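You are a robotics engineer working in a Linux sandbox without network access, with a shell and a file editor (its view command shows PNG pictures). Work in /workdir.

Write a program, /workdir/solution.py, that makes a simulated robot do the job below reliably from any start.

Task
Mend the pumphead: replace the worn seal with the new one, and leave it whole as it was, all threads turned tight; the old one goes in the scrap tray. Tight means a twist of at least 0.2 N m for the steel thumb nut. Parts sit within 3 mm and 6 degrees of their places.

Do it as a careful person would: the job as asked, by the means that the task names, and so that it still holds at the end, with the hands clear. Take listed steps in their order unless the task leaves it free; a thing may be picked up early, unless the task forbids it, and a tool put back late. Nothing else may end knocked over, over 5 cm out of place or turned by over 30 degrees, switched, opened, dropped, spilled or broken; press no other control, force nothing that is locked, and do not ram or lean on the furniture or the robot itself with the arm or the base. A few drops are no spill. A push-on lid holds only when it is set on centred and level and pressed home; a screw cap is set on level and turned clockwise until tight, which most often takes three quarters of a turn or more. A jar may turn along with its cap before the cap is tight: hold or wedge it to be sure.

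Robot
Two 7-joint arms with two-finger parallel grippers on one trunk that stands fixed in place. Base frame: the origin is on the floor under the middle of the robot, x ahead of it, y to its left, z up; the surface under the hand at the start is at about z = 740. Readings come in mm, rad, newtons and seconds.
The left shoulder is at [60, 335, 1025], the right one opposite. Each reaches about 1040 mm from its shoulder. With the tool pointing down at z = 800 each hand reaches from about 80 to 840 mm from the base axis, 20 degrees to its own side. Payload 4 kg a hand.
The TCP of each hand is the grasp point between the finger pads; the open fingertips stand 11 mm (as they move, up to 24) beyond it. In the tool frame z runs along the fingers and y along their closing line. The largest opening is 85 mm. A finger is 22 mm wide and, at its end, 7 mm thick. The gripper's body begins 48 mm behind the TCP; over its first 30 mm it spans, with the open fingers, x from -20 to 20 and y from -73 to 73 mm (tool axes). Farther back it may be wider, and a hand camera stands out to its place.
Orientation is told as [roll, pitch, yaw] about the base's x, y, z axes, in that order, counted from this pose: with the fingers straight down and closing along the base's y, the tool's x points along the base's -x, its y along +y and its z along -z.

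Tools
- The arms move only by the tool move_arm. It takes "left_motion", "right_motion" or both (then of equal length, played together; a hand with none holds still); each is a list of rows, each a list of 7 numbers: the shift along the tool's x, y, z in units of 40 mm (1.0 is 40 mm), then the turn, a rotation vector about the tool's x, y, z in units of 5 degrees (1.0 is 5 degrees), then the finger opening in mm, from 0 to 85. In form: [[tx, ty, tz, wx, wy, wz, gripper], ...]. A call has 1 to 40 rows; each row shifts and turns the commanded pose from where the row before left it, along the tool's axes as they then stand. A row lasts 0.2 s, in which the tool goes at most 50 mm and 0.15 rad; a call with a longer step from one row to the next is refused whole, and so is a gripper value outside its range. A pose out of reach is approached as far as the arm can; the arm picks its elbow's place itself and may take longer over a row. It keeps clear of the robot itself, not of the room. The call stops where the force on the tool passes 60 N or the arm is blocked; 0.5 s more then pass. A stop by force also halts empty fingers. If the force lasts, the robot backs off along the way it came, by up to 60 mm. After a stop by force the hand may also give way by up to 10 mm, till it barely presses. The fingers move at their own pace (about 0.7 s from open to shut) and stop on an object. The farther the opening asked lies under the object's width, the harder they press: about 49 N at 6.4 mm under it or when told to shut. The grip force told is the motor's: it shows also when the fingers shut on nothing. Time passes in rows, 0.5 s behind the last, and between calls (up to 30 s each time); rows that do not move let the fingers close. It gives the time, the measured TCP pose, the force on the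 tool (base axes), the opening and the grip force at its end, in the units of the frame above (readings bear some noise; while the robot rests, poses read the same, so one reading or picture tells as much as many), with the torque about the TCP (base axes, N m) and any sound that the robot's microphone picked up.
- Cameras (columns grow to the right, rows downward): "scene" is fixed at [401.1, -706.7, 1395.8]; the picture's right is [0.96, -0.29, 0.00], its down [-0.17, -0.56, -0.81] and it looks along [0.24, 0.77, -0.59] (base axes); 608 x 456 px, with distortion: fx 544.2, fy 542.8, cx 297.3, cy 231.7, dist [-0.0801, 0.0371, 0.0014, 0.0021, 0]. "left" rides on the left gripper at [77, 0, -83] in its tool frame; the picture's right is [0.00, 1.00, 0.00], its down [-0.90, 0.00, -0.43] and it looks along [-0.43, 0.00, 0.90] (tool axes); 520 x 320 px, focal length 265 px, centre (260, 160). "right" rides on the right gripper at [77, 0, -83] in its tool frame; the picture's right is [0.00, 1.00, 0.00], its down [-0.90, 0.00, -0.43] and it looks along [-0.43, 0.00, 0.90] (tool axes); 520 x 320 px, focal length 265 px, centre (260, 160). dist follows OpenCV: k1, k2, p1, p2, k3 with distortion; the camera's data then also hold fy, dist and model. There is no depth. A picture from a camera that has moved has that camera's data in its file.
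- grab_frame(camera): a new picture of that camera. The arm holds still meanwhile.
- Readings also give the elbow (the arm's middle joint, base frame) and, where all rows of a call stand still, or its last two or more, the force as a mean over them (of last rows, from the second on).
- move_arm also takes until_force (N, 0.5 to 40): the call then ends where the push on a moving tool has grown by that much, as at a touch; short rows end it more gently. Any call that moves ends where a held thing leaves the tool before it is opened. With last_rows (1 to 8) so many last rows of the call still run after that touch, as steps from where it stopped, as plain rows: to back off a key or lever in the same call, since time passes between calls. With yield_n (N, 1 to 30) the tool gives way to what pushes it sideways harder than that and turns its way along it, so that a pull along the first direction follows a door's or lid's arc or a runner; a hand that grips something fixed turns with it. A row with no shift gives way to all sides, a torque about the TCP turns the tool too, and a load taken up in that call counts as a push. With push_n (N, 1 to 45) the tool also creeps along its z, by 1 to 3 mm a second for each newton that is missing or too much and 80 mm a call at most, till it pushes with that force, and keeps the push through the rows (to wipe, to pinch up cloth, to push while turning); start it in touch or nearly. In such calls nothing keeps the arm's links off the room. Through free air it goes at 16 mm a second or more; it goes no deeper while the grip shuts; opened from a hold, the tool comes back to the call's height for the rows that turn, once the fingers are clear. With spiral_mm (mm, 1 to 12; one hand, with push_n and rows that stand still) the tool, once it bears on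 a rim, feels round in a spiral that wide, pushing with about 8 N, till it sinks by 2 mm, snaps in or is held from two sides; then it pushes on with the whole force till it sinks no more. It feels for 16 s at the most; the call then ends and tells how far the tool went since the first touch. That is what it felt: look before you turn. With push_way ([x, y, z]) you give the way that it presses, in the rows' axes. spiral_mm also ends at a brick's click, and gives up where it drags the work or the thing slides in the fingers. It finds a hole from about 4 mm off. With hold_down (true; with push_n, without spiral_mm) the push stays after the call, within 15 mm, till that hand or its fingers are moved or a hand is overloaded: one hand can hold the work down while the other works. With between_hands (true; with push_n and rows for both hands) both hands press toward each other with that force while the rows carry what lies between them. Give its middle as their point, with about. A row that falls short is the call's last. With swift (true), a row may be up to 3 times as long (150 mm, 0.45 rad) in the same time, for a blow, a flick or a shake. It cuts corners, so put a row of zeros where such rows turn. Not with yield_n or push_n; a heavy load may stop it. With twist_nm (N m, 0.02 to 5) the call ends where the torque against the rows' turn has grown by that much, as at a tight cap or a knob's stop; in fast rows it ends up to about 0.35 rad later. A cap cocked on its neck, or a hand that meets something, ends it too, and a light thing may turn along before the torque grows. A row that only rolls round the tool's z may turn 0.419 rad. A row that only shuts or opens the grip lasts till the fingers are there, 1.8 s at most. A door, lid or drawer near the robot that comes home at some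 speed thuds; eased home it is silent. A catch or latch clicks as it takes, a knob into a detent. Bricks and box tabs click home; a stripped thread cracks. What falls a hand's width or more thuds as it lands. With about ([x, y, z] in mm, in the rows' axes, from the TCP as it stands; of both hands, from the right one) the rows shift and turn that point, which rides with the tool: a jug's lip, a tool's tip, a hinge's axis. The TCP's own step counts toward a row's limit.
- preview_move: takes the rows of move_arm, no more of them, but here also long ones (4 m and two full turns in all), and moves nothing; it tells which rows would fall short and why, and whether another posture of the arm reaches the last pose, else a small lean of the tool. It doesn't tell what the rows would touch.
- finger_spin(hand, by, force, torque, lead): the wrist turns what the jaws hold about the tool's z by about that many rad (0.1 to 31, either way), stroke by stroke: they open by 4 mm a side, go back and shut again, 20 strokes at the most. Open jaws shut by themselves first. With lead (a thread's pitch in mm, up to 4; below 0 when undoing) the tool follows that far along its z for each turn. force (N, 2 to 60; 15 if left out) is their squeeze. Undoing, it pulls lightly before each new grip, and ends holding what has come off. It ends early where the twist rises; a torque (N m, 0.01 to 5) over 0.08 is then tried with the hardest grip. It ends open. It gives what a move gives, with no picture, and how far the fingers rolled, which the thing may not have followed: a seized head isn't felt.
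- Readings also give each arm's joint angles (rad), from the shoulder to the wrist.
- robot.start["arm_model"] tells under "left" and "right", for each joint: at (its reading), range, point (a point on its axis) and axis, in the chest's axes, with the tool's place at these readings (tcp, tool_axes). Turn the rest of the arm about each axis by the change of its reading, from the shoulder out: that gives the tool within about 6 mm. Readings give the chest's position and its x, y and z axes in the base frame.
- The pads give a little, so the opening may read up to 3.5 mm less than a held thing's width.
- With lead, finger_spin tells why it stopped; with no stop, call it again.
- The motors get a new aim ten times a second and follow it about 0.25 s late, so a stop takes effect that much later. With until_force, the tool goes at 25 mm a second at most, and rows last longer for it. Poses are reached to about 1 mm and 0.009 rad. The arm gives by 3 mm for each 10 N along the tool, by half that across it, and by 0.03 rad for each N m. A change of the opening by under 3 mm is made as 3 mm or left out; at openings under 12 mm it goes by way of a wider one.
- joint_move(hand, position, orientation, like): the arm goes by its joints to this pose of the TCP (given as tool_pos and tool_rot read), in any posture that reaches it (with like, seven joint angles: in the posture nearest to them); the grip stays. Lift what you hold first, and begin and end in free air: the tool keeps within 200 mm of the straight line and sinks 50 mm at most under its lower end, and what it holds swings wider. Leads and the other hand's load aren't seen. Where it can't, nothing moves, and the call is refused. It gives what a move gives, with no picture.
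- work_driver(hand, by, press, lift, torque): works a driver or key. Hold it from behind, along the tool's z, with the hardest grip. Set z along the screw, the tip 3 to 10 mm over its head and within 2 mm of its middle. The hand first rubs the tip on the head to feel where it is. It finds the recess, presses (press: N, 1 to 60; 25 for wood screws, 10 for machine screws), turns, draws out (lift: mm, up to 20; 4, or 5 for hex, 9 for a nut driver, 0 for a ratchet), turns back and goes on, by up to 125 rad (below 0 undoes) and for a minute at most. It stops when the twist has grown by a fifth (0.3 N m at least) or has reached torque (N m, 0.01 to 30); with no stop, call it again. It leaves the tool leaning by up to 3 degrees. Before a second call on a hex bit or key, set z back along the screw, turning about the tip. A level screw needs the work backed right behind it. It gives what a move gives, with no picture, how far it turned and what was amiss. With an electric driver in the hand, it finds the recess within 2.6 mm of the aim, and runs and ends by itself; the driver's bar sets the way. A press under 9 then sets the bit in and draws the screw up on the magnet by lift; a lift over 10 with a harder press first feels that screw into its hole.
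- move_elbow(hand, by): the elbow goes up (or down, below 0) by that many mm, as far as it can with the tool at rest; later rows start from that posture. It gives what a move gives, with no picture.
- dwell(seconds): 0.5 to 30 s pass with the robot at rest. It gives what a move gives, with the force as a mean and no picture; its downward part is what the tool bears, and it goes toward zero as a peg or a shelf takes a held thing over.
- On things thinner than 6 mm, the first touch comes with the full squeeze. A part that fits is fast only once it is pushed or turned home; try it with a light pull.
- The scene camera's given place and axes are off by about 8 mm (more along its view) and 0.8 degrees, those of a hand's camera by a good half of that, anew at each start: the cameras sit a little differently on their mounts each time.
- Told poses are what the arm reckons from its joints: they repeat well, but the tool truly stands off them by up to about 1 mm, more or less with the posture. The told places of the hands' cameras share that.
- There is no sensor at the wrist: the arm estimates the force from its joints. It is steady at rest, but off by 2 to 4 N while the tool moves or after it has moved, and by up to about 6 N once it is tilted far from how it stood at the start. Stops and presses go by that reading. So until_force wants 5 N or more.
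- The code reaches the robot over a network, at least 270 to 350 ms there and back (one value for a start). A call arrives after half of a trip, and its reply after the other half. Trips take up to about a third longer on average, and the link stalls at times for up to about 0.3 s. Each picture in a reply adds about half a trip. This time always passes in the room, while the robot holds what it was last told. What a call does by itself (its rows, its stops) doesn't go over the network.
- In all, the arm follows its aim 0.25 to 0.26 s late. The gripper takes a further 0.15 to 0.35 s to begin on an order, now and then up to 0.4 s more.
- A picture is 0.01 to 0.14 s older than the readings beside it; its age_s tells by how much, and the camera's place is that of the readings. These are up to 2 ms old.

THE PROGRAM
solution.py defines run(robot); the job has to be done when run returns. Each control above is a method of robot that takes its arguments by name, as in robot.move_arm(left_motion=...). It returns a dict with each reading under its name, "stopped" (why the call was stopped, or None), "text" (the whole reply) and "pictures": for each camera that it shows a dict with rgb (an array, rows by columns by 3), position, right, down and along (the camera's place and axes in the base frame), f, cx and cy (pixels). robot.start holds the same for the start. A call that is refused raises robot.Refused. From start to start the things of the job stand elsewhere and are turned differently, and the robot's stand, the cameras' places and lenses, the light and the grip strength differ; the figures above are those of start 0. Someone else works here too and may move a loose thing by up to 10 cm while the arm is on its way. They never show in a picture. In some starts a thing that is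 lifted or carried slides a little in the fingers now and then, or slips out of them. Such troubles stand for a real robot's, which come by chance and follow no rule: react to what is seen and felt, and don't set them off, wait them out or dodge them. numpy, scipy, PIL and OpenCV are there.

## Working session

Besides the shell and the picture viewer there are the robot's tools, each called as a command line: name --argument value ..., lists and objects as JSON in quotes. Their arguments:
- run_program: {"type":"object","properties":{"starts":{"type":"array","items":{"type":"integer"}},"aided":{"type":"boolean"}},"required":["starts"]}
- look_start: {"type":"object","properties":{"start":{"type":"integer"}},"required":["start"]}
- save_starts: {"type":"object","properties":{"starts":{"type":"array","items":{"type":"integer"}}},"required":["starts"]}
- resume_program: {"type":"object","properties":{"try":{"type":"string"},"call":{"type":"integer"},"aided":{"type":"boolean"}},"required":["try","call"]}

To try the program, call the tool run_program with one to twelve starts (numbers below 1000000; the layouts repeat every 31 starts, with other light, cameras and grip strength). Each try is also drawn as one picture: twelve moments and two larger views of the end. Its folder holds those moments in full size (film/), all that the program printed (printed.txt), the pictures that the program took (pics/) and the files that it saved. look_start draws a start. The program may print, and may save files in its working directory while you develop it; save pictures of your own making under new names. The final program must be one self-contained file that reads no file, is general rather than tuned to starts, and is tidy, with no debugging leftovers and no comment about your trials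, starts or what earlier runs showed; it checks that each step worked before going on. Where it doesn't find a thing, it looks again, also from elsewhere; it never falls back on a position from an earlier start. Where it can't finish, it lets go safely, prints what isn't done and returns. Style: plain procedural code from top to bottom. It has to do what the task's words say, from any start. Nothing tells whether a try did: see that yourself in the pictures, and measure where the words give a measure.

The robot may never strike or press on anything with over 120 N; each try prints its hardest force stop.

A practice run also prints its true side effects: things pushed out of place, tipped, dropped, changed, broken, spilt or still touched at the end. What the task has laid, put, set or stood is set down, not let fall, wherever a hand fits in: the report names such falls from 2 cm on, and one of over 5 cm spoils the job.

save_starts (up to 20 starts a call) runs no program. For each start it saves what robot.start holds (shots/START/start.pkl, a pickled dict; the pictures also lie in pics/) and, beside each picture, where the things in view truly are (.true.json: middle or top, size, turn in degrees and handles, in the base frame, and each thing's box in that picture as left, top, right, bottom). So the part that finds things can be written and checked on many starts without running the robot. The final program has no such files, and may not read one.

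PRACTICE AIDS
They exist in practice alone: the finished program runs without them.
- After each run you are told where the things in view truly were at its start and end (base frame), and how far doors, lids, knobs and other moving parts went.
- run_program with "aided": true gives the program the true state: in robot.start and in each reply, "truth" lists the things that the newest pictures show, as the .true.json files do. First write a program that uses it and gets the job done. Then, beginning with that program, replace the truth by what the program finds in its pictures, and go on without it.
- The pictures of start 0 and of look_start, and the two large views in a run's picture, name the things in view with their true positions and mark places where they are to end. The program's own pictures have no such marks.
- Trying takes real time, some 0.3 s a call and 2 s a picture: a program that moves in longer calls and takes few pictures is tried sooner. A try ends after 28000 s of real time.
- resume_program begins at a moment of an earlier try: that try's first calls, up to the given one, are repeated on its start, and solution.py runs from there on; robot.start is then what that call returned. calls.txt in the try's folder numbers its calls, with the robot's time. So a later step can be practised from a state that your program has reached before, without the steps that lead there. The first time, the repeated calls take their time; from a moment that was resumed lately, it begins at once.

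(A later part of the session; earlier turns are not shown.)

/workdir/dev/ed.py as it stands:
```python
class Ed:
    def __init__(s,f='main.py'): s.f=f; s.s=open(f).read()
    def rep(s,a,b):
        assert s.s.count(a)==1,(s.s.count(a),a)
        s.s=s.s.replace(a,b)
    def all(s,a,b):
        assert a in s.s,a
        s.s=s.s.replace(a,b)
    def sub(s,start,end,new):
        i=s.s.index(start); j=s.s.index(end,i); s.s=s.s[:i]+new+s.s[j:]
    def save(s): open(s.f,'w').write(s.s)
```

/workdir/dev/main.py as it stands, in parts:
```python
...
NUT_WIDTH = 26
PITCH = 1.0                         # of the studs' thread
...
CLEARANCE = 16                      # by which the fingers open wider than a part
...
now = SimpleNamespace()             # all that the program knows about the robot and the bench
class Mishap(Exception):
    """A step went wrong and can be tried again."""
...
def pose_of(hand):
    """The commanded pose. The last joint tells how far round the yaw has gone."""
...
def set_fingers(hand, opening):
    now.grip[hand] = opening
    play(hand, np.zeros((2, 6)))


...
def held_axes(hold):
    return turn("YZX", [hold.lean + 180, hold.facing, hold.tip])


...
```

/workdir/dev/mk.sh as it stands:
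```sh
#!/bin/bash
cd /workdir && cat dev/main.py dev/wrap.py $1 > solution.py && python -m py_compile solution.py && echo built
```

```bash
cd /workdir; cat > dev/sh.sh <<'EOF'
#!/bin/bash
grep -E '^(==|The|Stop|While|Trace|[A-Za-z]*Error|  find:|  measure_hold|  inspect|  track_pump)' $1/printed.txt | cut -c1-${2:-190} | sed 's/ ([0-9.]*s cpu)//'
EOF
chmod +x dev/sh.sh; dev/sh.sh runs/020_start9; awk '/== new seal/,/== outlet nut/' runs/020_start9/printed.txt | grep -E 'until_force|push_n|lower|fit: spread \((2.5|9|8)' | cut -c1-210
```

```text
== worn seal -> tray at call 197, 494s
  find: scrap tray [610.3 -87.9 750.5] yaw 1.9 tilt 0/0 TRUE [611. -88. 751.] yaw -88.0 tilt 0 err [-0.7  0.1 -0.5]
  track_pump: [637.3  50.2 739.8] yaw 89.9 tilt 0/0 TRUE [([638.0, 50.0, 789.0], -90.0)]
  find: worn seal [637.3  50.6 808.3] yaw 89.9 tilt 0/0 TRUE [638.  50. 808.] yaw -90.0 tilt 0 err [-0.7  0.6  0.3]
  measure_hold: worn seal off [-1.7 -0.  21.4] lean 0.0 TRUE [610. -87. 774.] yaw -97.0 tilt 0 err [-0.   0.8 -0.6]
  find: scrap tray [610.3 -87.8 750.5] yaw 2.0 tilt 0/0 TRUE [611. -88. 751.] yaw -88.0 tilt 0 err [-0.7  0.2 -0.5]
  find: worn seal [610.5 -89.4 748.3] yaw 74.9 tilt 0/0 TRUE [610. -89. 748.] yaw -97.0 tilt 0 err [ 0.5 -0.4  0.3]
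== new seal -> seat at call 220, 545s
  find: new seal [586.7  37.  748.3] yaw -16.3 tilt 38/-173 TRUE [587.  36. 749.] yaw 87.0 tilt 40 err [-0.3  1.  -0.7]
  measure_hold: new seal off [-1.7 -1.2 23.5] lean -7.1 TRUE [637.  51. 862.] yaw 154.0 tilt 3 err [-1.3 -0.2 -0.3]
  track_pump: [637.3  50.2 739.8] yaw 89.9 tilt 0/0 TRUE [([638.0, 50.0, 789.0], -90.0)]
  track_pump: [637.3  50.2 739.8] yaw 89.9 tilt 0/0 TRUE [([638.0, 50.0, 789.0], -90.0)]
  find: new seal [637.3  50.4 808.3] yaw 89.9 tilt 0/0 TRUE [638.  50. 808.] yaw 153.0 tilt 0 err [-0.7  0.4  0.3]
== head block -> seat at call 239, 591s
  find: head block [439.7  69.1 754.8] yaw 90.0 tilt 0/0 TRUE [441.  69. 755.] yaw -90.0 tilt 0 err [-1.3  0.1 -0.2]
  measure_hold: head block off [-0.  -1.2 17.1] lean 0.0 TRUE [637.  50. 872.] yaw -90.0 tilt 0 err [-1.3 -0.5 -0.8]
  track_pump: [637.3  50.2 739.8] yaw 89.9 tilt 0/0 TRUE [([638.0, 50.0, 789.0], -90.0)]
  track_pump: [637.3  50.2 739.8] yaw 89.9 tilt 0/0 TRUE [([638.0, 50.0, 789.0], -90.0)]
  find: head block [637.6  50.3 810.8] yaw 90.2 tilt 0/0 TRUE [639.  51. 811.] yaw -90.0 tilt 0 err [-1.4 -0.7 -0.2]
== clamp bar -> seat at call 256, 625s
  find: clamp bar [660.6 199.2 744.3] yaw 75.0 tilt 0/0 TRUE [661. 199. 744.] yaw -105.0 tilt 0 err [-0.4  0.2  0.3]
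  measure_hold: clamp bar off [-1.  -0.8 21.2] lean 0.0 TRUE [637.  49. 861.] yaw -89.0 tilt 0 err [-0.7  0.2  0.3]
  track_pump: [637.3  50.2 739.8] yaw 89.9 tilt 0/0 TRUE [([638.0, 50.0, 789.0], -90.0)]
  track_pump: [637.3  50.2 739.8] yaw 89.9 tilt 0/0 TRUE [([638.0, 50.0, 789.0], -90.0)]
  find: clamp bar [637.3  50.6 830.3] yaw 89.9 tilt 0/0 TRUE [638.  51. 831.] yaw -90.0 tilt 0 err [-0.7 -0.4 -0.7]
== outlet nut -> seat at call 273, 654s
  find: outlet nut [529.2  19.8 747.3] yaw 149.9 tilt 0/0 TRUE [530.  20. 747.] yaw 135.0 tilt 0 err [-0.8 -0.2  0.3]
  measure_hold: outlet nut off [ 0.1 -1.2 19.8] lean 0.0 TRUE [637.  26. 864.] yaw 135.0 tilt 1 err [-1.  -0.5  0.1]
  track_pump: [637.3  50.2 739.8] yaw 89.9 tilt 0/0 TRUE [([638.0, 50.0, 789.0], -90.0)]
  track_pump: [637.3  50.2 739.8] yaw 89.9 tilt 0/0 TRUE [([638.0, 50.0, 789.0], -90.0)]
  find: outlet nut [637.2  25.2 842.3] yaw 89.9 tilt 0/0 TRUE [638.  25. 842.] yaw 10.0 tilt 0 err [-0.8  0.2  0.3]
== inlet nut -> seat at call 374, 868s
  find: inlet nut [540.4  79.5 747.3] yaw -150.1 tilt 0/0 TRUE [541.  80. 747.] yaw -168.0 tilt 0 err [-0.6 -0.5  0.3]
  measure_hold: inlet nut off [-0.6 -1.4 19.8] lean 0.0 TRUE [637.  76. 865.] yaw -133.0 tilt 0 err [-1.5 -1.3 -1.6]
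  track_pump: [637.3  50.2 739.8] yaw 89.9 tilt 0/0 TRUE [([638.0, 50.0, 789.0], -90.0)]
  track_pump: [637.3  50.2 739.8] yaw 89.9 tilt 0/0 TRUE [([638.0, 50.0, 789.0], -90.0)]
  find: inlet nut [637.1  75.1 842.3] yaw 89.9 tilt 0/0 TRUE [638.  75. 842.] yaw -174.0 tilt 0 err [-0.9  0.1  0.3]
   [228] 568s l n=12 p=[571.7  34.8 766.3] r=[   0.4   45.  -172.2] j7=0.56 F=[-1.2  1.3  2.3] Tz=-0.05 o=34.5 g=0.0 {'until_force': 7.0}  
  lower: -0.1 (0.0s cpu)
  fit: spread (2.5, 0.5, 0, 0, 0, 0) q=0.30 g=0.152 [635.7  50.8 861.7] yaw -105.1 tilt 0/37 (0.0s cpu)
  fit: spread (9, 0.5, 7, 0, 25, 0) q=0.36 g=0.163 [635.8  51.1 862. ] yaw -105.1 tilt 5/-104 (0.5s cpu)
  fit: spread (8, 8, 0, 0, 0, 6) q=0.37 g=0.260 [637.3  50.2 739.8] yaw 90.1 tilt 0/0 (0.3s cpu)
   [234] 585s l n=24 p=[637.4  48.4 832.5] r=[  -0.1    7.1 -105.2] j7=-1.31 F=[0.8 0.4 2.8] Tz=0.13 o=17.5 g=42.2 {'until_force': 7.0} STOP stopped in row 24 (left hand): the force on the tool changed by as mu
  lower: 0.7 (0.0s cpu)
   [235] 586s l n=4 p=[637.9  48.1 831.8] r=[   0.1    6.9 -105. ] j7=-1.31 F=[-5.6  1.6 14.8] Tz=0.13 o=17.5 g=43.1 {'until_force': 18}  
  lower: -0.0 (0.0s cpu)
  fit: spread (8, 8, 0, 0, 0, 6) q=0.39 g=0.294 [637.4  50.5 739.8] yaw 90.1 tilt 0/0 (0.3s cpu)
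   [245] 602s l n=11 p=[440.3  68.7 771.3] r=[  0.    0.1 -89.9] j7=-1.16 F=[-0.6 -1.1  1.4] Tz=0.12 o=50.5 g=0.2 {'until_force': 7.0}  
  lower: -0.6 (0.0s cpu)
  fit: spread (2.5, 0.5, 0, 0, 0, 0) q=0.47 g=0.139 [635.7  49.5 871.2] yaw 90.1 tilt 0/90 (0.1s cpu)
  fit: spread (9, 0.5, 7, 0, 25, 0) q=0.54 g=0.159 [635.7  50.1 872.1] yaw 90.1 tilt 0/-90 (0.7s cpu)
  fit: spread (8, 8, 0, 0, 0, 6) q=0.29 g=0.185 [637.7  50.6 739.8] yaw 90.1 tilt 0/0 (0.2s cpu)
   [251] 619s l n=27 p=[638.5  50.  827.5] r=[  0.    0.  -90.4] j7=-1.49 F=[ 0.6 -0.9 -1.1] Tz=0.25 o=33.5 g=42.6 {'until_force': 7.0} STOP stopped in row 27 (left hand): the force on the tool changed by as mu
  lower: -0.4 (0.0s cpu)
   [252] 621s l n=4 p=[638.7  50.  827.5] r=[  0.    0.  -89.9] j7=-1.49 F=[ 0.9 -0.1 -1.2] Tz=0.26 o=33.5 g=42.7 {'until_force': 8} STOP stopped in row 4 (left hand): the force on the tool changed by as much 
  lower: -0.4 (0.0s cpu)
  fit: spread (8, 8, 0, 0, 0, 6) q=0.32 g=0.290 [637.5  50.2 739.8] yaw 90.0 tilt 0/0 (0.3s cpu)
   [262] 635s l n=9 p=[661.  199.8 765.7] r=[  -0.1    0.1 -104.8] j7=-0.90 F=[ 0.8 -0.2  1.5] Tz=0.19 o=38.5 g=0.0 {'until_force': 7.0}  
  lower: 0.2 (0.0s cpu)
  fit: spread (2.5, 0.5, 0, 0, 0, 0) q=0.48 g=0.165 [636.3  49.2 861.3] yaw 90.0 tilt 0/-117 (0.0s cpu)
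  fit: spread (9, 0.5, 7, 0, 25, 0) q=0.51 g=0.173 [636.3  49.2 861.3] yaw 90.0 tilt 1/101 (0.5s cpu)
  fit: spread (8, 8, 0, 0, 0, 6) q=0.37 g=0.252 [637.3  50.5 739.8] yaw 90.1 tilt 0/0 (0.3s cpu)
   [268] 649s l n=15 p=[638.3  51.2 852. ] r=[  0.    0.1 -90.1] j7=-1.50 F=[-1.1 -0.9  2.2] Tz=0.12 o=21.5 g=42.6 {'until_force': 7.0} STOP stopped in row 15 (left hand): the force on the tool changed by as mu
  lower: 0.5 (0.0s cpu)
   [269] 650s l n=4 p=[638.2  51.2 852. ] r=[  0.    0.1 -90.1] j7=-1.50 F=[-1.  -0.9  1.5] Tz=0.12 o=21.5 g=42.7 {'until_force': 8} STOP stopped in row 4 (left hand): the force on the tool changed by as much 
  lower: 0.5 (0.0s cpu)
  fit: spread (8, 8, 0, 0, 0, 6) q=0.33 g=0.303 [637.4  50.4 739.8] yaw 90.0 tilt 0/0 (0.3s cpu)
```

```bash
cd /workdir && awk '/== outlet nut/,/== inlet nut/' runs/020_start9/printed.txt | grep -E '^   \[' | cut -c1-200 | sed -n '10,22p;55,90p'
```

```text
   [283] picture left
   [284] 677s l n=13 p=[637.7  23.8 884.3] r=[  -0.1   -0.1 -179.9] j7=-0.08 F=[ 0.1 -0.8  1.3] Tz=0.05 o=25.2 g=43.3   
   [285] 680s l n=9 p=[637.4  25.1 867.9] r=[  0.    0.  179.8] j7=-0.06 F=[0.5 0.5 2. ] Tz=0.1 o=25.2 g=43.3 {'until_force': 7.0} STOP stopped in row 9 (left hand): the force on the tool changed by a
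   [286] 682s l n=2 p=[637.6  23.8 868. ] r=[  0.    0.  179.8] j7=-0.06 F=[ 0.  -1.2  2.3] Tz=0.01 o=42.0 g=0.1   
   [287] 683s l n=2 p=[637.6  23.8 868.1] r=[  0.    0.  179.8] j7=-0.06 F=[-0.1 -1.3  2.2] Tz=0.0 o=42.0 g=0.2   
   [288] 684s l n=1 p=[637.4  23.8 869.1] r=[  0.    0.  179.8] j7=-0.06 F=[ 0.5 -1.2  2.1] Tz=-0.02 o=42.0 g=0.1   
   [289] 687s l n=5 p=[637.   24.  869.4] r=[  0.2   0.1 -65.5] j7=-2.01 F=[1.  0.4 1.7] Tz=0.08 o=42.0 g=0.1   
   [290] 688s l n=1 p=[637.   23.8 869.1] r=[  0.2   0.1 -65.8] j7=-2.01 F=[0.9 0.  1.9] Tz=0.08 o=42.0 g=0.1   
   [291] 690s l n=2 p=[638.1  24.3 869.4] r=[  0.4   0.  -65.8] j7=-2.01 F=[3.3 0.  1.8] Tz=0.01 o=25.5 g=42.1   
   [292] 691s l n=1 p=[638.1  24.3 869.4] r=[  0.4   0.  -65.8] j7=-2.01 F=[3.  0.1 4.4] Tz=0.04 o=25.5 g=42.6   
   [293] 698s l n=14 p=[638.4  24.9 868.3] r=[  0.2  -0.4 -15.7] j7=2.50 F=[2.3 3.5 6.5] Tz=-0.03 o=25.2 g=43.1 {'twist_nm': 0.25}  
   [294] 700s l n=2 p=[638.4  24.8 868.3] r=[  0.2  -0.4 -15.8] j7=2.51 F=[0.8 1.  2.3] Tz=-0.04 o=42.5 g=0.2   
   [295] 700s l n=1 p=[637.1  24.6 868.1] r=[ -0.1   0.2 -15.8] j7=2.51 F=[-0.7 -1.4  1.8] Tz=-0.08 o=42.5 g=0.0   
   [328] 776s l n=2 p=[637.7  25.5 866.1] r=[  0.3   0.1 -65.7] j7=-2.12 F=[3.5 1.  1.5] Tz=0.0 o=25.5 g=42.7   
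   [329] 780s l n=14 p=[638.5  25.3 866.2] r=[  -0.1    0.3 -159.8] j7=-0.83 F=[1.  0.9 2.3] Tz=0.24 o=25.2 g=42.4 {'twist_nm': 0.25} STOP stopped in row 5 (left hand): the torque grew by the amount a
   [330] 781s l n=2 p=[638.5  24.9 866.2] r=[ -0.4   0.3 160.4] j7=-0.34 F=[ 1.  -0.8  1. ] Tz=0.15 o=25.2 g=42.8   
   [331] 783s l n=2 p=[638.4  24.9 866.2] r=[ -0.4   0.4 160.3] j7=-0.34 F=[ 0.6 -0.9  1.2] Tz=0.13 o=42.5 g=0.1   
   [332] 784s l n=1 p=[637.6  25.5 865.8] r=[  0.   -0.2 160.3] j7=-0.33 F=[-0.3 -0.9  1.4] Tz=0.15 o=42.5 g=0.0   
   [333] 786s l n=6 p=[637.3  24.6 866.3] r=[  0.1  -0.1 -65.3] j7=-2.08 F=[ 1.7 -0.8  1.2] Tz=0.11 o=42.5 g=0.0   
   [334] 788s l n=1 p=[637.4  25.1 866. ] r=[  0.   -0.1 -65.5] j7=-2.07 F=[ 1.4 -0.3  0.8] Tz=0.1 o=42.5 g=0.1   
   [335] 789s l n=2 p=[637.8  25.3 866.2] r=[  0.1  -0.1 -65.5] j7=-2.07 F=[2.7 0.1 0.9] Tz=0.11 o=26.0 g=42.5   
   [336] 795s l n=14 p=[637.6  25.2 865.5] r=[ -0.1   0.  -15.9] j7=2.50 F=[ 1.6 -0.3  3.6] Tz=0.09 o=26.0 g=42.6 {'twist_nm': 0.25}  
   [337] 796s l n=2 p=[636.7  24.7 864.4] r=[ -0.1   0.  -15.9] j7=2.50 F=[ 0.5 -0.6  1.8] Tz=0.1 o=41.5 g=0.0   
   [338] 797s l n=1 p=[636.7  24.8 864.4] r=[ -0.1   0.  -15.9] j7=2.50 F=[ 0.7 -0.6  1.8] Tz=0.1 o=41.5 g=0.0   
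   [339] 803s l n=14 p=[637.   25.5 865. ] r=[  0.2   0.1 -65.7] j7=-2.09 F=[ 0.7 -0.4  0.3] Tz=-0.04 o=41.5 g=0.1   
   [340] 804s l n=1 p=[636.9  25.3 864.8] r=[  0.2   0.1 -65.8] j7=-2.09 F=[ 0.5 -0.3  0.9] Tz=-0.04 o=41.5 g=0.0   
   [341] 806s l n=2 p=[637.8  25.5 865.2] r=[  0.3   0.  -65.7] j7=-2.09 F=[ 2.7 -0.1  0.7] Tz=0.02 o=25.2 g=43.0   
   [342] 812s l n=14 p=[637.3  25.3 864.1] r=[ -0.1  -0.2 -15.7] j7=2.53 F=[2.  0.2 4.1] Tz=0.07 o=25.2 g=42.7 {'twist_nm': 0.25}  
   [343] 814s l n=2 p=[637.5  25.1 863.1] r=[  0.   -0.2 -15.7] j7=2.53 F=[-0.9 -0.5  1.9] Tz=0.12 o=42.5 g=0.0   
   [344] 815s l n=1 p=[637.5  25.1 863.2] r=[  0.   -0.2 -15.7] j7=2.53 F=[-0.9 -0.5  1.9] Tz=0.11 o=42.5 g=0.1   
   [345] 820s l n=14 p=[637.2  24.7 862.9] r=[  0.   -0.1 -65.7] j7=-2.09 F=[-0.1 -0.8  2.6] Tz=-0.13 o=42.5 g=0.1   
   [346] 822s l n=1 p=[637.3  25.  864. ] r=[  0.   -0.1 -65.8] j7=-2.09 F=[-0.2 -0.3  2.5] Tz=-0.15 o=42.5 g=0.1   
   [347] 823s l n=2 p=[638.1  25.1 864.2] r=[  0.1  -0.1 -65.8] j7=-2.09 F=[2.3 0.  2.5] Tz=-0.19 o=25.5 g=42.9   
   [348] 827s l n=14 p=[638.   25.  863.9] r=[  -0.1    0.3 -156.4] j7=-0.91 F=[ 2.6 -0.3  1.8] Tz=0.14 o=25.5 g=42.9 {'twist_nm': 0.25} STOP stopped in row 5 (left hand): the torque grew by the amoun
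   [349] 828s l n=2 p=[637.9  25.  863.8] r=[ -0.3   0.3 163.3] j7=-0.41 F=[ 0.2 -0.4  1.2] Tz=-0.03 o=25.5 g=43.2   
   [350] 830s l n=2 p=[637.9  25.  863.9] r=[ -0.3   0.3 163.5] j7=-0.41 F=[ 0.1 -0.5  1.3] Tz=-0.02 o=42.5 g=0.1   
   [351] 831s l n=1 p=[636.9  25.5 864.1] r=[  0.2   0.1 163.4] j7=-0.41 F=[ 0.  -0.1  1.2] Tz=-0.08 o=42.5 g=0.0   
   [352] 834s l n=6 p=[637.2  25.1 864.3] r=[  0.1  -0.1 -65.8] j7=-2.04 F=[ 0.4 -0.2  1.6] Tz=0.06 o=42.5 g=0.0   
   [353] 834s l n=1 p=[637.3  25.2 864.4] r=[  0.   -0.2 -65.9] j7=-2.04 F=[ 0.4 -0.1  1.7] Tz=0.07 o=42.5 g=0.0   
   [354] 836s l n=2 p=[637.7  25.4 864.5] r=[  0.2  -0.2 -65.9] j7=-2.04 F=[ 2.6 -0.3  1.7] Tz=0.08 o=26.0 g=43.4   
   [355] 839s l n=14 p=[636.6  24.8 864.4] r=[  -0.1    0.  -171.9] j7=-0.64 F=[ 0.5 -1.2  1.8] Tz=-0.27 o=25.2 g=42.5 {'twist_nm': 0.25} STOP stopped in row 6 (left hand): the torque grew by the amou
   [356] 841s l n=2 p=[637.2  25.4 864.2] r=[ -0.1  -0.2 148.7] j7=-0.15 F=[2.3 2.3 0.7] Tz=-0.09 o=25.2 g=43.3   
   [357] 844s l n=2 p=[636.9  24.8 864.3] r=[ -0.2  -0.2 148.7] j7=-0.15 F=[ 1.1 -0.2  2. ] Tz=0.18 o=42.5 g=0.0   
   [358] 845s l n=1 p=[637.5  25.7 863.1] r=[ -0.2  -0.2 148.7] j7=-0.15 F=[ 1.7 -0.6  2.2] Tz=0.14 o=42.5 g=0.0   
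   [359] 848s l n=7 p=[637.5  25.2 863.3] r=[  0.1   0.3 -65.1] j7=-2.13 F=[0.4 0.3 2.1] Tz=-0.02 o=42.5 g=0.1   
   [360] 849s l n=1 p=[637.7  25.2 863.3] r=[  0.    0.3 -65.3] j7=-2.12 F=[0.3 0.3 1.9] Tz=-0.02 o=42.5 g=0.0   
   [361] 850s l n=2 p=[638.   25.4 863.5] r=[  0.1   0.2 -65.3] j7=-2.12 F=[0.7 0.2 2.6] Tz=-0.08 o=25.2 g=42.8   
   [362] 851s l n=14 p=[637.8  25.8 863.3] r=[  0.2   0.2 -66.1] j7=-2.11 F=[ 0.7 -0.2  1.2] Tz=-0.28 o=25.2 g=42.5 {'twist_nm': 0.25} STOP stopped in row 1 (left hand): the torque grew by the amount 
   [363] 852s l n=2 p=[638.3  26.2 862.9] r=[   0.     0.4 -105.4] j7=-1.60 F=[2.7 0.1 0.1] Tz=0.36 o=26.0 g=43.0   
```

```bash
cd /workdir && cat > dev/tw.py <<'EOF'
import sys,re
for run in sys.argv[1:]:
    prev=None;out=[];tot=0
    for l in open(run+'/printed.txt'):
        if l.startswith('==') and out: print(run[-9:],' '.join(out)); out=[];tot=0
        m=re.search(r'j7=(\S+) .*Tz=(\S+) o=(\S+) g=(\S+)',l)
        if not m: continue
        j=float(m[1])
        if prev is not None and pg>20 and float(m[4])>20 and ('twist_nm' in l or last):
            d=abs(j-prev)*57.3; tot+=d
            if 'twist_nm' in l: out.append(f"{d:.0f}{'S' if 'STOP' in l else ''}")
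            else: out[-1]+=f"({tot/360:.1f},T{m[2]})"
        last='twist_nm' in l and 'STOP' in l
        prev=j; pg=float(m[4])
    if out: print(run[-9:],' '.join(out))
EOF
python dev/tw.py runs/020_start9
```

```text
20_start9 258 178S(1.3,T0.07) 198S(1.9,T0.21) 246S(2.7,T-0.03) 18S(2.8,T-0.01) 74S(3.1,T0.15) 262 265 68S(4.8,T-0.03) 80S(5.1,T-0.09) 1S(5.2,T0.36) 3S(5.3,T0.35)
20_start9 256 255 138S(1.9,T0.12) 255 254 255 45S(4.2,T0.03) 87S(4.5,T-0.07) 135S(5.0,T0.06) 6S(5.1,T0.13) 6S(5.1,T0.37)
```

```bash
cd /workdir/dev && python - <<'EOF'
from ed import Ed
e=Ed()
e.rep("place = position + axes @ (hold.offset * [1, 0, 1]), axes @ held_axes(hold)","place = position + axes @ hold.offset, axes @ held_axes(hold)")
e.rep("hold.offset = axes.T @ (found.place[0] - position)","hold.offset = axes.T @ (found.place[0] - position) * [1, 0, 1]")
e.rep("offset=offset[best], lean","offset=offset[best] * [1, 0, 1], lean")
e.rep("(2.5, 0.5, 0, 0, 0, 0)","(2.5, 1.5, 0, 0, 0, 0)")
e.rep("(9, 0.5, 7, 0, 25, 0), 10000","(9, 1.5, 7, 0, 25, 0), 15000")
e.rep("right after two fresh grips","right after three fresh grips")
e.rep("""        firm = firm + 1 if stopped and first - yaw < 70 else 0
        if firm == 2:
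            now.tight.add(name)
            break
    set_fingers(hand, NUT_WIDTH + CLEARANCE)
""","""        firm = firm + 1 if stopped and first - yaw < 25 else 0
        if firm == 3:
            break
    set_fingers(hand, NUT_WIDTH + CLEARANCE)
    if firm < 3 or risen > 2:
        raise Mishap("it did not run down its stud and tighten")
    now.tight.add(name)
""")
e.rep("""        risen = max(0.0, risen - PITCH * (first - yaw) / 360)""","""        risen = max(0.0, risen - PITCH * (first - pose_of(hand)[3]) / 360)""")
e.rep("    for _ in range(20):\n        grip_nut","    for _ in range(30):\n        grip_nut")
e.save()
EOF
./mk.sh
```

```text
built
```

run_program --starts '[0,1,2,3,4,6,10,13,17,19,22,25]' --aided true

```text
start 0: the program ran to its end; ended at 1175 s after 482 calls; force stops 0; side effects: none; picture: runs/021_start0/film.png
truly, at the start (base frame, mm): wash housing middle [688.0, -50.0, 789.0], turned -90.0 degrees; seal middle [540.0, 94.0, 744.0], turned -150.0 degrees; steel head block middle [688.0, -50.0, 811.0], turned -90.0 degrees; clamp bar middle [688.0, -50.0, 830.0], turned -90.0 degrees; steel thumb nut middle [688.0, -25.0, 842.0], turned -90.0 degrees; steel thumb nut middle [688.0, -75.0, 842.0], turned -90.0 degrees; scrap top [725.0, -233.0, 744.0], turned -79.0 degrees; dark parts board middle [690.0, 191.0, 746.0], turned -97.0 degrees
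truly, at the end (base frame, mm): wash housing middle [688.0, -50.0, 789.0], turned -90.0 degrees; seal middle [688.0, -49.0, 808.0], turned 165.0 degrees; steel head block middle [688.0, -49.0, 811.0], turned -90.0 degrees; clamp bar middle [688.0, -50.0, 830.0], turned -90.0 degrees; steel thumb nut middle [688.0, -25.0, 842.0], turned -166.0 degrees; steel thumb nut middle [688.0, -75.0, 842.0], turned -115.0 degrees; worn seal middle [725.0, -232.0, 748.0], turned -90.0 degrees; scrap top [725.0, -233.0, 744.0], turned -79.0 degrees; red fitting middle [502.0, 587.0, 747.0], turned 90.0 degrees
                                                                                                                                                                                                                                                                                                                                                                                                                                                                                                                                                                                                                                                                                                                                                                                                                                                                                                                                                                                                                                                                                                                                                                                                                                                                                                                                                                                                                                                                                                                                                                                                                                                                                                                                                                                                                                                                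                                                                                                                                                                                                                                                                                                                                                                                                                                                                                                                                                                                                                                                                                                                                  .

start 1: the program ran to its end; ended at 743 s after 223 calls; force stops 0; side effects: none; picture: runs/021_start1/film.png
truly, at the start (base frame, mm): wash housing middle [688.0, 50.0, 789.0], turned -90.0 degrees; seal middle [587.0, 384.0, 744.0], turned -98.0 degrees; steel head block middle [688.0, 50.0, 811.0], turned -90.0 degrees; clamp bar middle [688.0, 50.0, 830.0], turned -90.0 degrees; steel thumb nut middle [688.0, 75.0, 842.0], turned -90.0 degrees; steel thumb nut middle [688.0, 25.0, 842.0], turned -90.0 degrees; scrap top [668.0, -173.0, 744.0], turned -108.0 degrees; scrap tray middle [668.0, -173.0, 751.0], turned -108.0 degrees; dark parts board middle [719.0, 308.0, 746.0], turned -92.0 degrees
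truly, at the end (base frame, mm): wash housing middle [688.0, 50.0, 789.0], turned -90.0 degrees; backup ring middle [688.0, 50.0, 800.0], turned -90.0 degrees; seal middle [587.0, 384.0, 744.0], turned -98.0 degrees; steel head block middle [496.0, 14.0, 755.0], turned 164.0 degrees; clamp bar middle [580.0, 151.0, 744.0], turned -90.0 degrees; steel thumb nut middle [580.0, 64.0, 747.0], turned -113.0 degrees; worn seal middle [688.0, 50.0, 808.0], turned -90.0 degrees; scrap top [668.0, -173.0, 744.0], turned -108.0 degrees; red fitting middle [502.0, 687.0, 747.0], turned 90.0 degrees
                                                                                                                                                                                                                                                                                                                                                                                                                                                                                                                                                                                                                                                                                                                                                                                                                                                                                                                                                                                                                                                                                                                                                                                                                                                                                                                                                                                                                                                                                                                                                                                                                                                                                                                                                                                                                                                                          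                                                                                                                                                                                                                                                                                                                                                                                                                                                                                                                                                                                                                                                                                                                        .

start 2: the program ran to its end; ended at 75 s after 33 calls; force stops 0; side effects: none; picture: runs/021_start2/film.png
truly, at the start (base frame, mm): wash housing middle [688.0, -100.0, 789.0], turned -90.0 degrees; seal middle [747.0, 271.0, 744.0], turned -177.0 degrees; steel head block middle [688.0, -100.0, 811.0], turned -90.0 degrees; clamp bar middle [688.0, -100.0, 830.0], turned -90.0 degrees; steel thumb nut middle [688.0, -75.0, 842.0], turned -90.0 degrees; steel thumb nut middle [688.0, -125.0, 842.0], turned -90.0 degrees; scrap top [683.0, -316.0, 744.0], turned -73.0 degrees; dark parts board middle [634.0, 114.0, 746.0], turned -110.0 degrees
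truly, at the end (base frame, mm): wash housing middle [688.0, -100.0, 789.0], turned -90.0 degrees; seal middle [747.0, 271.0, 744.0], turned -177.0 degrees; steel head block middle [688.0, -100.0, 811.0], turned -90.0 degrees; clamp bar middle [688.0, -100.0, 830.0], turned -90.0 degrees; steel thumb nut middle [688.0, -75.0, 842.0], turned -90.0 degrees; steel thumb nut middle [688.0, -125.0, 842.0], turned -90.0 degrees; scrap top [683.0, -316.0, 744.0], turned -73.0 degrees; red fitting middle [502.0, 537.0, 747.0], turned 90.0 degrees; scrap tray middle [683.0, -316.0, 751.0], turned -73.0 degrees
                                                                                                                                                                                                                                                                                                                                                                                                                                                                                                                                                                                                                                                                                                                                                                                                                                                                                                                                                                                                                                                                                                                                                                                                                                                                                                                                                                                                                                                                                                                                                                                                                                                                                                                                                                                                                                                            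                                                                                                                                                                                                                                                                                                                                                                                                                                                                                                                                                                                                                                                                                                                                      .

start 3: the program ran to its end; ended at 1278 s after 504 calls; force stops 0; side effects: none; picture: runs/021_start3/film.png
truly, at the start (base frame, mm): wash housing middle [638.0, 150.0, 789.0], turned -90.0 degrees; seal middle [745.0, 174.0, 744.0], turned 38.0 degrees; steel head block middle [638.0, 150.0, 811.0], turned -90.0 degrees; clamp bar middle [638.0, 150.0, 830.0], turned -90.0 degrees; steel thumb nut middle [638.0, 175.0, 842.0], turned -90.0 degrees; steel thumb nut middle [638.0, 125.0, 842.0], turned -90.0 degrees; scrap top [672.0, -69.0, 744.0], turned -54.0 degrees; dark parts board middle [535.0, 334.0, 746.0], turned -85.0 degrees; scrap tray middle [672.0, -69.0, 751.0], turned -54.0 degrees
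truly, at the end (base frame, mm): wash housing middle [638.0, 150.0, 789.0], turned -90.0 degrees; steel head block middle [638.0, 150.0, 811.0], turned -90.0 degrees; clamp bar middle [637.0, 150.0, 830.0], turned -90.0 degrees; steel thumb nut middle [638.0, 175.0, 842.0], turned 129.0 degrees; steel thumb nut middle [638.0, 125.0, 842.0], turned 154.0 degrees; worn seal middle [673.0, -70.0, 748.0], turned -67.0 degrees; scrap top [672.0, -69.0, 744.0], turned -54.0 degrees; dark parts board middle [535.0, 334.0, 746.0], turned -85.0 degrees; manifold lid middle [638.0, -660.0, 768.0], turned 180.0 degrees
                                                                                                                                                                                                                                                                                                                                                                                                                                                                                                                                                                                                                                                                                                                                                                                                                                                                                                                                                                                                                                                                                                                                                                                                                                                                                                                                                                                                                                                                                                                                                                                                                                                                                                                                                                                                                                                     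                                                                                                                                                                                                                                                                                                                                                                                                                                                                                                                                                                                                                                                                                                                                             .

start 4: the program ran to its end; ended at 1275 s after 481 calls; force stops 0; side effects: none; picture: runs/021_start4/film.png
truly, at the start (base frame, mm): wash housing middle [638.0, 50.0, 789.0], turned -90.0 degrees; seal middle [682.0, 241.0, 752.0], turned -39.0 degrees; steel head block middle [638.0, 50.0, 811.0], turned -90.0 degrees; clamp bar middle [638.0, 50.0, 830.0], turned -90.0 degrees; steel thumb nut middle [638.0, 75.0, 842.0], turned -90.0 degrees; steel thumb nut middle [638.0, 25.0, 842.0], turned -90.0 degrees; scrap top [611.0, -171.0, 744.0], turned -86.0 degrees; scrap tray middle [611.0, -171.0, 751.0], turned -86.0 degrees; dark parts board middle [664.0, 295.0, 746.0], turned -107.0 degrees
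truly, at the end (base frame, mm): wash housing middle [638.0, 50.0, 789.0], turned -90.0 degrees; steel head block middle [639.0, 51.0, 811.0], turned -90.0 degrees; clamp bar middle [638.0, 50.0, 830.0], turned -90.0 degrees; steel thumb nut middle [638.0, 75.0, 842.0], turned -113.0 degrees; steel thumb nut middle [638.0, 25.0, 842.0], turned -128.0 degrees; worn seal middle [611.0, -173.0, 748.0], turned -98.0 degrees; scrap top [612.0, -172.0, 744.0], turned -86.0 degrees; dark parts board middle [664.0, 295.0, 746.0], turned -107.0 degrees
                                                                                                                                                                                                                                                                                                                                                                                                                                                                                                                                                                                                                                                                                                                                                                                                                                                                                                                                                                                                                                                                                                                                                                                                                                                                                                                                                                                                                                                                                                                                                                                                                                                                                                                                                                                                                                                                                                                       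                                                                                                                                                                                                                                                                                                                                                                                                                                                                                                                                                                                                                                                                           .

start 6: the program ran to its end; ended at 1787 s after 595 calls; force stops 0; side effects: none; picture: runs/021_start6/film.png
truly, at the start (base frame, mm): wash housing middle [638.0, -100.0, 789.0], turned -90.0 degrees; seal middle [707.0, 6.0, 744.0], turned 85.0 degrees; steel head block middle [638.0, -100.0, 811.0], turned -90.0 degrees; clamp bar middle [638.0, -100.0, 830.0], turned -90.0 degrees; steel thumb nut middle [638.0, -75.0, 842.0], turned -90.0 degrees; steel thumb nut middle [638.0, -125.0, 842.0], turned -90.0 degrees; scrap top [671.0, -249.0, 744.0], turned -87.0 degrees; dark parts board middle [590.0, 113.0, 746.0], turned -93.0 degrees; scrap tray middle [671.0, -249.0, 751.0], turned -87.0 degrees
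truly, at the end (base frame, mm): wash housing middle [638.0, -100.0, 789.0], turned -90.0 degrees; seal middle [638.0, -99.0, 808.0], turned 75.0 degrees; steel head block middle [638.0, -99.0, 811.0], turned -90.0 degrees; clamp bar middle [639.0, -100.0, 830.0], turned -90.0 degrees; steel thumb nut middle [638.0, -75.0, 842.0], turned -141.0 degrees; steel thumb nut middle [638.0, -125.0, 842.0], turned -110.0 degrees; worn seal middle [671.0, -249.0, 748.0], turned -90.0 degrees; scrap top [671.0, -249.0, 744.0], turned -87.0 degrees
                                                                                                                                                                                                                                                                                                                                                                                                                                                                                                                                                                                                                                                                                                                                                                                                                                                                                                                                                                                                                                                                                                                                                                                                                                                                                                                                                                                                                                                                                                                                                                                                                                                                                                                                                                                                                                                                                                                             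                                                                                                                                                                                                                                                                                                                                                                                                                                                                                                                                                                                                                                                                     .

start 10: the program ran to its end; ended at 1102 s after 469 calls; force stops 0; side effects: none; picture: runs/021_start10/film.png
truly, at the start (base frame, mm): wash housing middle [688.0, -100.0, 789.0], turned -90.0 degrees; seal middle [644.0, -111.0, 752.0], turned 69.0 degrees; steel head block middle [688.0, -100.0, 811.0], turned -90.0 degrees; clamp bar middle [688.0, -100.0, 830.0], turned -90.0 degrees; steel thumb nut middle [688.0, -75.0, 842.0], turned -90.0 degrees; steel thumb nut middle [688.0, -125.0, 842.0], turned -90.0 degrees; scrap top [658.0, -276.0, 744.0], turned -60.0 degrees; scrap tray middle [658.0, -276.0, 751.0], turned -60.0 degrees; dark parts board middle [711.0, 136.0, 746.0], turned -98.0 degrees
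truly, at the end (base frame, mm): wash housing middle [688.0, -100.0, 789.0], turned -90.0 degrees; seal middle [688.0, -99.0, 808.0], turned -5.0 degrees; steel head block middle [688.0, -100.0, 811.0], turned -89.0 degrees; clamp bar middle [688.0, -100.0, 830.0], turned -89.0 degrees; steel thumb nut middle [688.0, -75.0, 842.0], turned -178.0 degrees; steel thumb nut middle [688.0, -125.0, 842.0], turned -98.0 degrees; worn seal middle [657.0, -275.0, 748.0], turned -80.0 degrees; scrap top [658.0, -276.0, 744.0], turned -60.0 degrees; red fitting middle [502.0, 537.0, 747.0], turned 90.0 degrees; scrap tray middle [658.0, -276.0, 751.0], turned -60.0 degrees
                                                                                                                                                                                                                                                                                                                                                                                                                                                                                                                                                                                                                                                                                                                                                                                                                                                                                                                                                                                                                                                                                                                                                                                                                                                                                                                                                                                                                                                                                                                                                                                                                                                                                                                                                                                              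                                                                                                                                                                                                                                                                                                                                                                                                                                                                                                                                                                                                                                                                                                                                                                                                    .

start 13: the program ran to its end; ended at 1499 s after 506 calls; force stops 0; side effects: none; picture: runs/021_start13/film.png
truly, at the start (base frame, mm): wash housing middle [638.0, -100.0, 789.0], turned -90.0 degrees; seal middle [555.0, 207.0, 749.0], turned -116.0 degrees; steel head block middle [638.0, -100.0, 811.0], turned -90.0 degrees; clamp bar middle [638.0, -100.0, 830.0], turned -90.0 degrees; steel thumb nut middle [638.0, -75.0, 842.0], turned -90.0 degrees; steel thumb nut middle [638.0, -125.0, 842.0], turned -90.0 degrees; scrap top [594.0, -271.0, 744.0], turned -105.0 degrees; scrap tray middle [594.0, -271.0, 751.0], turned -105.0 degrees; dark parts board middle [659.0, 133.0, 746.0], turned -91.0 degrees
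truly, at the end (base frame, mm): wash housing middle [638.0, -100.0, 789.0], turned -90.0 degrees; steel head block middle [638.0, -99.0, 811.0], turned -90.0 degrees; clamp bar middle [638.0, -100.0, 830.0], turned -89.0 degrees; steel thumb nut middle [638.0, -75.0, 842.0], turned -162.0 degrees; steel thumb nut middle [638.0, -125.0, 842.0], turned -145.0 degrees; worn seal middle [593.0, -271.0, 748.0], turned -88.0 degrees; scrap top [594.0, -271.0, 744.0], turned -105.0 degrees; scrap tray middle [594.0, -271.0, 751.0], turned -105.0 degrees
                                                                                                                                                                                                                                                                                                                                                                                                                                                                                                                                                                                                                                                                                                                                                                                                                                                                                                                                                                                                                                                                                                                                                                                                                                                                                                                                                                                                                                                                                                                                                                                                                                                                                                                                                                                                                                                                                                                   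                                                                                                                                                                                                                                                                                                                                                                                                                                                                                                                                                                                                                                                                               .

start 17: the program ran to its end; ended at 1230 s after 492 calls; force stops 0; side effects: none; picture: runs/021_start17/film.png
truly, at the start (base frame, mm): wash housing middle [688.0, 0.0, 789.0], turned -90.0 degrees; seal middle [539.0, 195.0, 752.0], turned -33.0 degrees; steel head block middle [688.0, 0.0, 811.0], turned -90.0 degrees; clamp bar middle [688.0, 0.0, 830.0], turned -90.0 degrees; steel thumb nut middle [688.0, 25.0, 842.0], turned -90.0 degrees; steel thumb nut middle [688.0, -25.0, 842.0], turned -90.0 degrees; scrap top [576.0, -157.0, 744.0], turned -85.0 degrees; dark parts board middle [550.0, 206.0, 746.0], turned -51.0 degrees; scrap tray middle [576.0, -157.0, 751.0], turned -85.0 degrees
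truly, at the end (base frame, mm): wash housing middle [688.0, 0.0, 789.0], turned -90.0 degrees; steel head block middle [688.0, 0.0, 811.0], turned -89.0 degrees; clamp bar middle [688.0, 1.0, 830.0], turned -89.0 degrees; steel thumb nut middle [688.0, 25.0, 842.0], turned -171.0 degrees; steel thumb nut middle [688.0, -25.0, 842.0], turned -148.0 degrees; worn seal middle [576.0, -157.0, 748.0], turned -95.0 degrees; scrap top [577.0, -157.0, 744.0], turned -85.0 degrees; red fitting middle [502.0, 637.0, 747.0], turned 90.0 degrees; dark parts board middle [550.0, 206.0, 746.0], turned -51.0 degrees
                                                                                                                                                                                                                                                                                                                                                                                                                                                                                                                                                                                                                                                                                                                                                                                                                                                                                                                                                                                                                                                                                                                                                                                                                                                                                                                                                                                                                                                                                                                                                                                                                                                                                                                                                                                                                                                           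                                                                                                                                                                                                                                                                                                                                                                                                                                                                                                                                                                                                                                                                                                                                       .

start 19: the program ran to its end; ended at 1262 s after 475 calls; force stops 0; side effects: none; picture: runs/021_start19/film.png
truly, at the start (base frame, mm): wash housing middle [688.0, 0.0, 789.0], turned -90.0 degrees; seal middle [592.0, 234.0, 752.0], turned 155.0 degrees; steel head block middle [688.0, 0.0, 811.0], turned -90.0 degrees; clamp bar middle [688.0, 0.0, 830.0], turned -90.0 degrees; steel thumb nut middle [688.0, 25.0, 842.0], turned -90.0 degrees; steel thumb nut middle [688.0, -25.0, 842.0], turned -90.0 degrees; scrap top [650.0, -192.0, 744.0], turned -95.0 degrees; dark parts board middle [617.0, 182.0, 746.0], turned -50.0 degrees; scrap tray middle [650.0, -192.0, 751.0], turned -95.0 degrees
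truly, at the end (base frame, mm): wash housing middle [688.0, 0.0, 789.0], turned -90.0 degrees; steel head block middle [688.0, 1.0, 811.0], turned -90.0 degrees; clamp bar middle [688.0, 1.0, 830.0], turned -90.0 degrees; steel thumb nut middle [688.0, 25.0, 842.0], turned 26.0 degrees; steel thumb nut middle [688.0, -25.0, 842.0], turned -82.0 degrees; worn seal middle [651.0, -192.0, 748.0], turned -85.0 degrees; scrap top [650.0, -192.0, 744.0], turned -95.0 degrees
                                                                                                                                                                                                                                                                                                                                                                                                                                                                                                                                                                                                                                                                                                                                                                                                                                                                                                                                                                                                                                                                                                                                                                                                                                                                                                                                                                                                                                                                                                                                                                                                                                                                                                                                                                                                                                                                                                                                                                                                  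                                                                                                                                                                                                                                                                                                                                                                                                                                                                                                                                                                                                .

start 22: the program ran to its end; ended at 576 s after 228 calls; force stops 0; side effects: none; picture: runs/021_start22/film.png
truly, at the start (base frame, mm): wash housing middle [688.0, -100.0, 789.0], turned -90.0 degrees; seal middle [610.0, 199.0, 749.0], turned -178.0 degrees; steel head block middle [688.0, -100.0, 811.0], turned -90.0 degrees; clamp bar middle [688.0, -100.0, 830.0], turned -90.0 degrees; steel thumb nut middle [688.0, -75.0, 842.0], turned -90.0 degrees; steel thumb nut middle [688.0, -125.0, 842.0], turned -90.0 degrees; scrap top [676.0, -259.0, 744.0], turned -115.0 degrees; dark parts board middle [691.0, 110.0, 746.0], turned -88.0 degrees; scrap tray middle [676.0, -259.0, 751.0], turned -115.0 degrees
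truly, at the end (base frame, mm): wash housing middle [688.0, -100.0, 789.0], turned -90.0 degrees; backup ring middle [688.0, -100.0, 800.0], turned -90.0 degrees; seal middle [610.0, 199.0, 749.0], turned -178.0 degrees; steel head block middle [520.0, 0.0, 755.0], turned -90.0 degrees; clamp bar middle [550.0, -211.0, 744.0], turned -90.0 degrees; steel thumb nut middle [590.0, -70.0, 747.0], turned -78.0 degrees; steel thumb nut middle [590.0, -130.0, 747.0], turned -87.0 degrees; worn seal middle [676.0, -257.0, 748.0], turned -86.0 degrees; scrap top [676.0, -259.0, 744.0], turned -115.0 degrees
                                                                                                                                                                                                                                                                                                                                                                                                                                                                                                                                                                                                                                                                                                                                                                                                                                                                                                                                                                                                                                                                                                                                                                                                                                                                                                                                                                                                                                                                                                                                                                                                                                                                                                                                                                                                                                                             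                                                                                                                                                                                                                                                                                                                                                                                                                                                                                                                                                                                                                                                                                                                                     .

start 25: the program ran to its end; ended at 1532 s after 599 calls; force stops 0; side effects: none; picture: runs/021_start25/film.png
truly, at the start (base frame, mm): wash housing middle [688.0, -100.0, 789.0], turned -90.0 degrees; seal middle [615.0, 185.0, 752.0], turned -51.0 degrees; steel head block middle [688.0, -100.0, 811.0], turned -90.0 degrees; clamp bar middle [688.0, -100.0, 830.0], turned -90.0 degrees; steel thumb nut middle [688.0, -75.0, 842.0], turned -90.0 degrees; steel thumb nut middle [688.0, -125.0, 842.0], turned -90.0 degrees; scrap top [529.0, -170.0, 744.0], turned 164.0 degrees; dark parts board middle [620.0, 136.0, 746.0], turned -86.0 degrees; scrap tray middle [529.0, -170.0, 751.0], turned 164.0 degrees
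truly, at the end (base frame, mm): wash housing middle [688.0, -100.0, 789.0], turned -90.0 degrees; seal middle [688.0, -100.0, 808.0], turned 141.0 degrees; steel head block middle [688.0, -100.0, 811.0], turned -90.0 degrees; clamp bar middle [688.0, -100.0, 830.0], turned -90.0 degrees; steel thumb nut middle [688.0, -75.0, 842.0], turned -39.0 degrees; steel thumb nut middle [688.0, -125.0, 842.0], turned -136.0 degrees; worn seal middle [529.0, -170.0, 748.0], turned -45.0 degrees; scrap top [529.0, -170.0, 744.0], turned 164.0 degrees; red fitting middle [502.0, 537.0, 747.0], turned 90.0 degrees; scrap tray middle [529.0, -170.0, 751.0], turned 164.0 degrees
                                                                                                                                                                                                                                                                                                                                                                                                                                                                                                                                                                                                                                                                                                                                                                                                                                                                                                                                                                                                                                                                                                                                                                                                                                                                                                                                                                                                                                                                                                                                                                                                                                                                                                                                                                                            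                                                                                                                                                                                                                                                                                                                                                                                                                                                                                                                                                                                                                                                                                                                                                                                                      .
```

```bash
cd /workdir; for d in runs/021_*; do echo "## $d $(grep -cE 'inspect:' $d/printed.txt) inspects, cpu $(grep -E '^  (find|calibrate|plan_|measure|track)' $d/printed.txt | grep -oE '[0-9.]+s cpu' | awk '{s+=$1} END{print s}')"; grep -E '^(The |Stop|While|Trace|[A-Za-z]*Error)' $d/printed.txt | grep -v 'seal is replaced' | cut -c1-110 | uniq -c; done; python dev/tw.py runs/021_start{0,3,4,17,19}
```

```text
## runs/021_start0 4 inspects, cpu 78.1
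      1 The outlet nut: it slipped out of the fingers.
## runs/021_start1 5 inspects, cpu 278.6
      1 Stopped: row 1 steps farther than a row can; nothing moved. Not done: head block (aside), worn seal (tray), ne
## runs/021_start10 3 inspects, cpu 84.9
      1 The head block: it slipped out of the fingers.
## runs/021_start13 8 inspects, cpu 458.6
      1 The head block: it slipped out of the fingers.
      1 The head block: the fingers did not close on it.
## runs/021_start17 3 inspects, cpu 65
      1 The head block: the fingers did not close on it.
## runs/021_start19 5 inspects, cpu 111.1
      1 The head block: it slipped out of the fingers.
## runs/021_start2 0 inspects, cpu 
      1 Stopped: the pump is not where it was seen. Not done: inlet nut (aside), outlet nut (aside), clamp bar (aside)
## runs/021_start22 2 inspects, cpu 31.9
      1 Stopped: the new seal lies where the fingers cannot take it. Not done: new seal (seat), head block (seat), cla
## runs/021_start25 14 inspects, cpu 250.9
      1 The new seal: it slipped out of the fingers.
      1 The inlet nut: it did not go down onto its seat.
## runs/021_start3 3 inspects, cpu 161.9
      1 The new seal: it did not go down onto its seat.
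## runs/021_start4 4 inspects, cpu 204.5
## runs/021_start6 18 inspects, cpu 585.6
      1 The outlet nut: it slipped out of the fingers.
      1 The new seal: it did not go down onto its seat.
      2 The new seal: it slipped out of the fingers.
      1 The new seal: it did not go down onto its seat.
21_start0 278 276 275 272 197S(3.7,T-0.02) 273 273 45S(5.4,T0.2) 20S(5.6,T0.33) 3S(5.7,T0.02) 2S(5.8,T0.03)
21_start0 288 289 286 285 286 285 284 17S(5.7,T0.22) 14S(5.8,T0.2) 15S(6.0,T0.34)
21_start3 248 250 254 252 258 251 249S(4.9,T0.08) 22S(5.0,T-0.07) 13S(5.1,T0.14) 3S(5.2,T0.3) 14S(5.3,T0.37)
21_start3 244 27S(0.8,T-0.05) 248 249 244 244 244 196S(4.9,T0.23) 12S(5.0,T0.09) 5S(5.1,T0.27) 12S(5.2,T0.37)
21_start4 278 277 276 53S(2.5,T0.12) 275 275 277 192S(5.5,T0.58) 13S(5.6,T0.42) 9S(5.7,T0.35) 13S(5.8,T0.29)
21_start4 256 261 258 260 255 257 259 18S(5.1,T-0.03) 6S(5.2,T0.09) 6S(5.3,T0.28)
1_start17 289 288 288 287 287 287 288 7S(5.7,T0.04) 1S(5.8,T0.26) 2S(5.9,T0.24)
1_start17 286 288 286 96S(2.8,T-0.38) 286 97S(3.9,T-0.14) 285 29S(4.9,T-0.13) 244S(5.6,T0.04) 2S(5.7,T0.16) 2S(5.8,T0.09) 29S(6.0,T0.14) 2S(6.1,T0.27) 3S(6.2,T0.11) 4S(6.3,T-0.07)
1_start19 288 291 287 286 291 286 288S(5.6,T0.15) 8S(5.7,T0.04) 2S(5.8,T0.03) 1S(5.9,T0.15)
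1_start19 287 288 288 285 288 288 288 31S(5.8,T0.35) 17S(5.9,T0.39) 5S(6.0,T0.36) 16S(6.1,T0.47)
```

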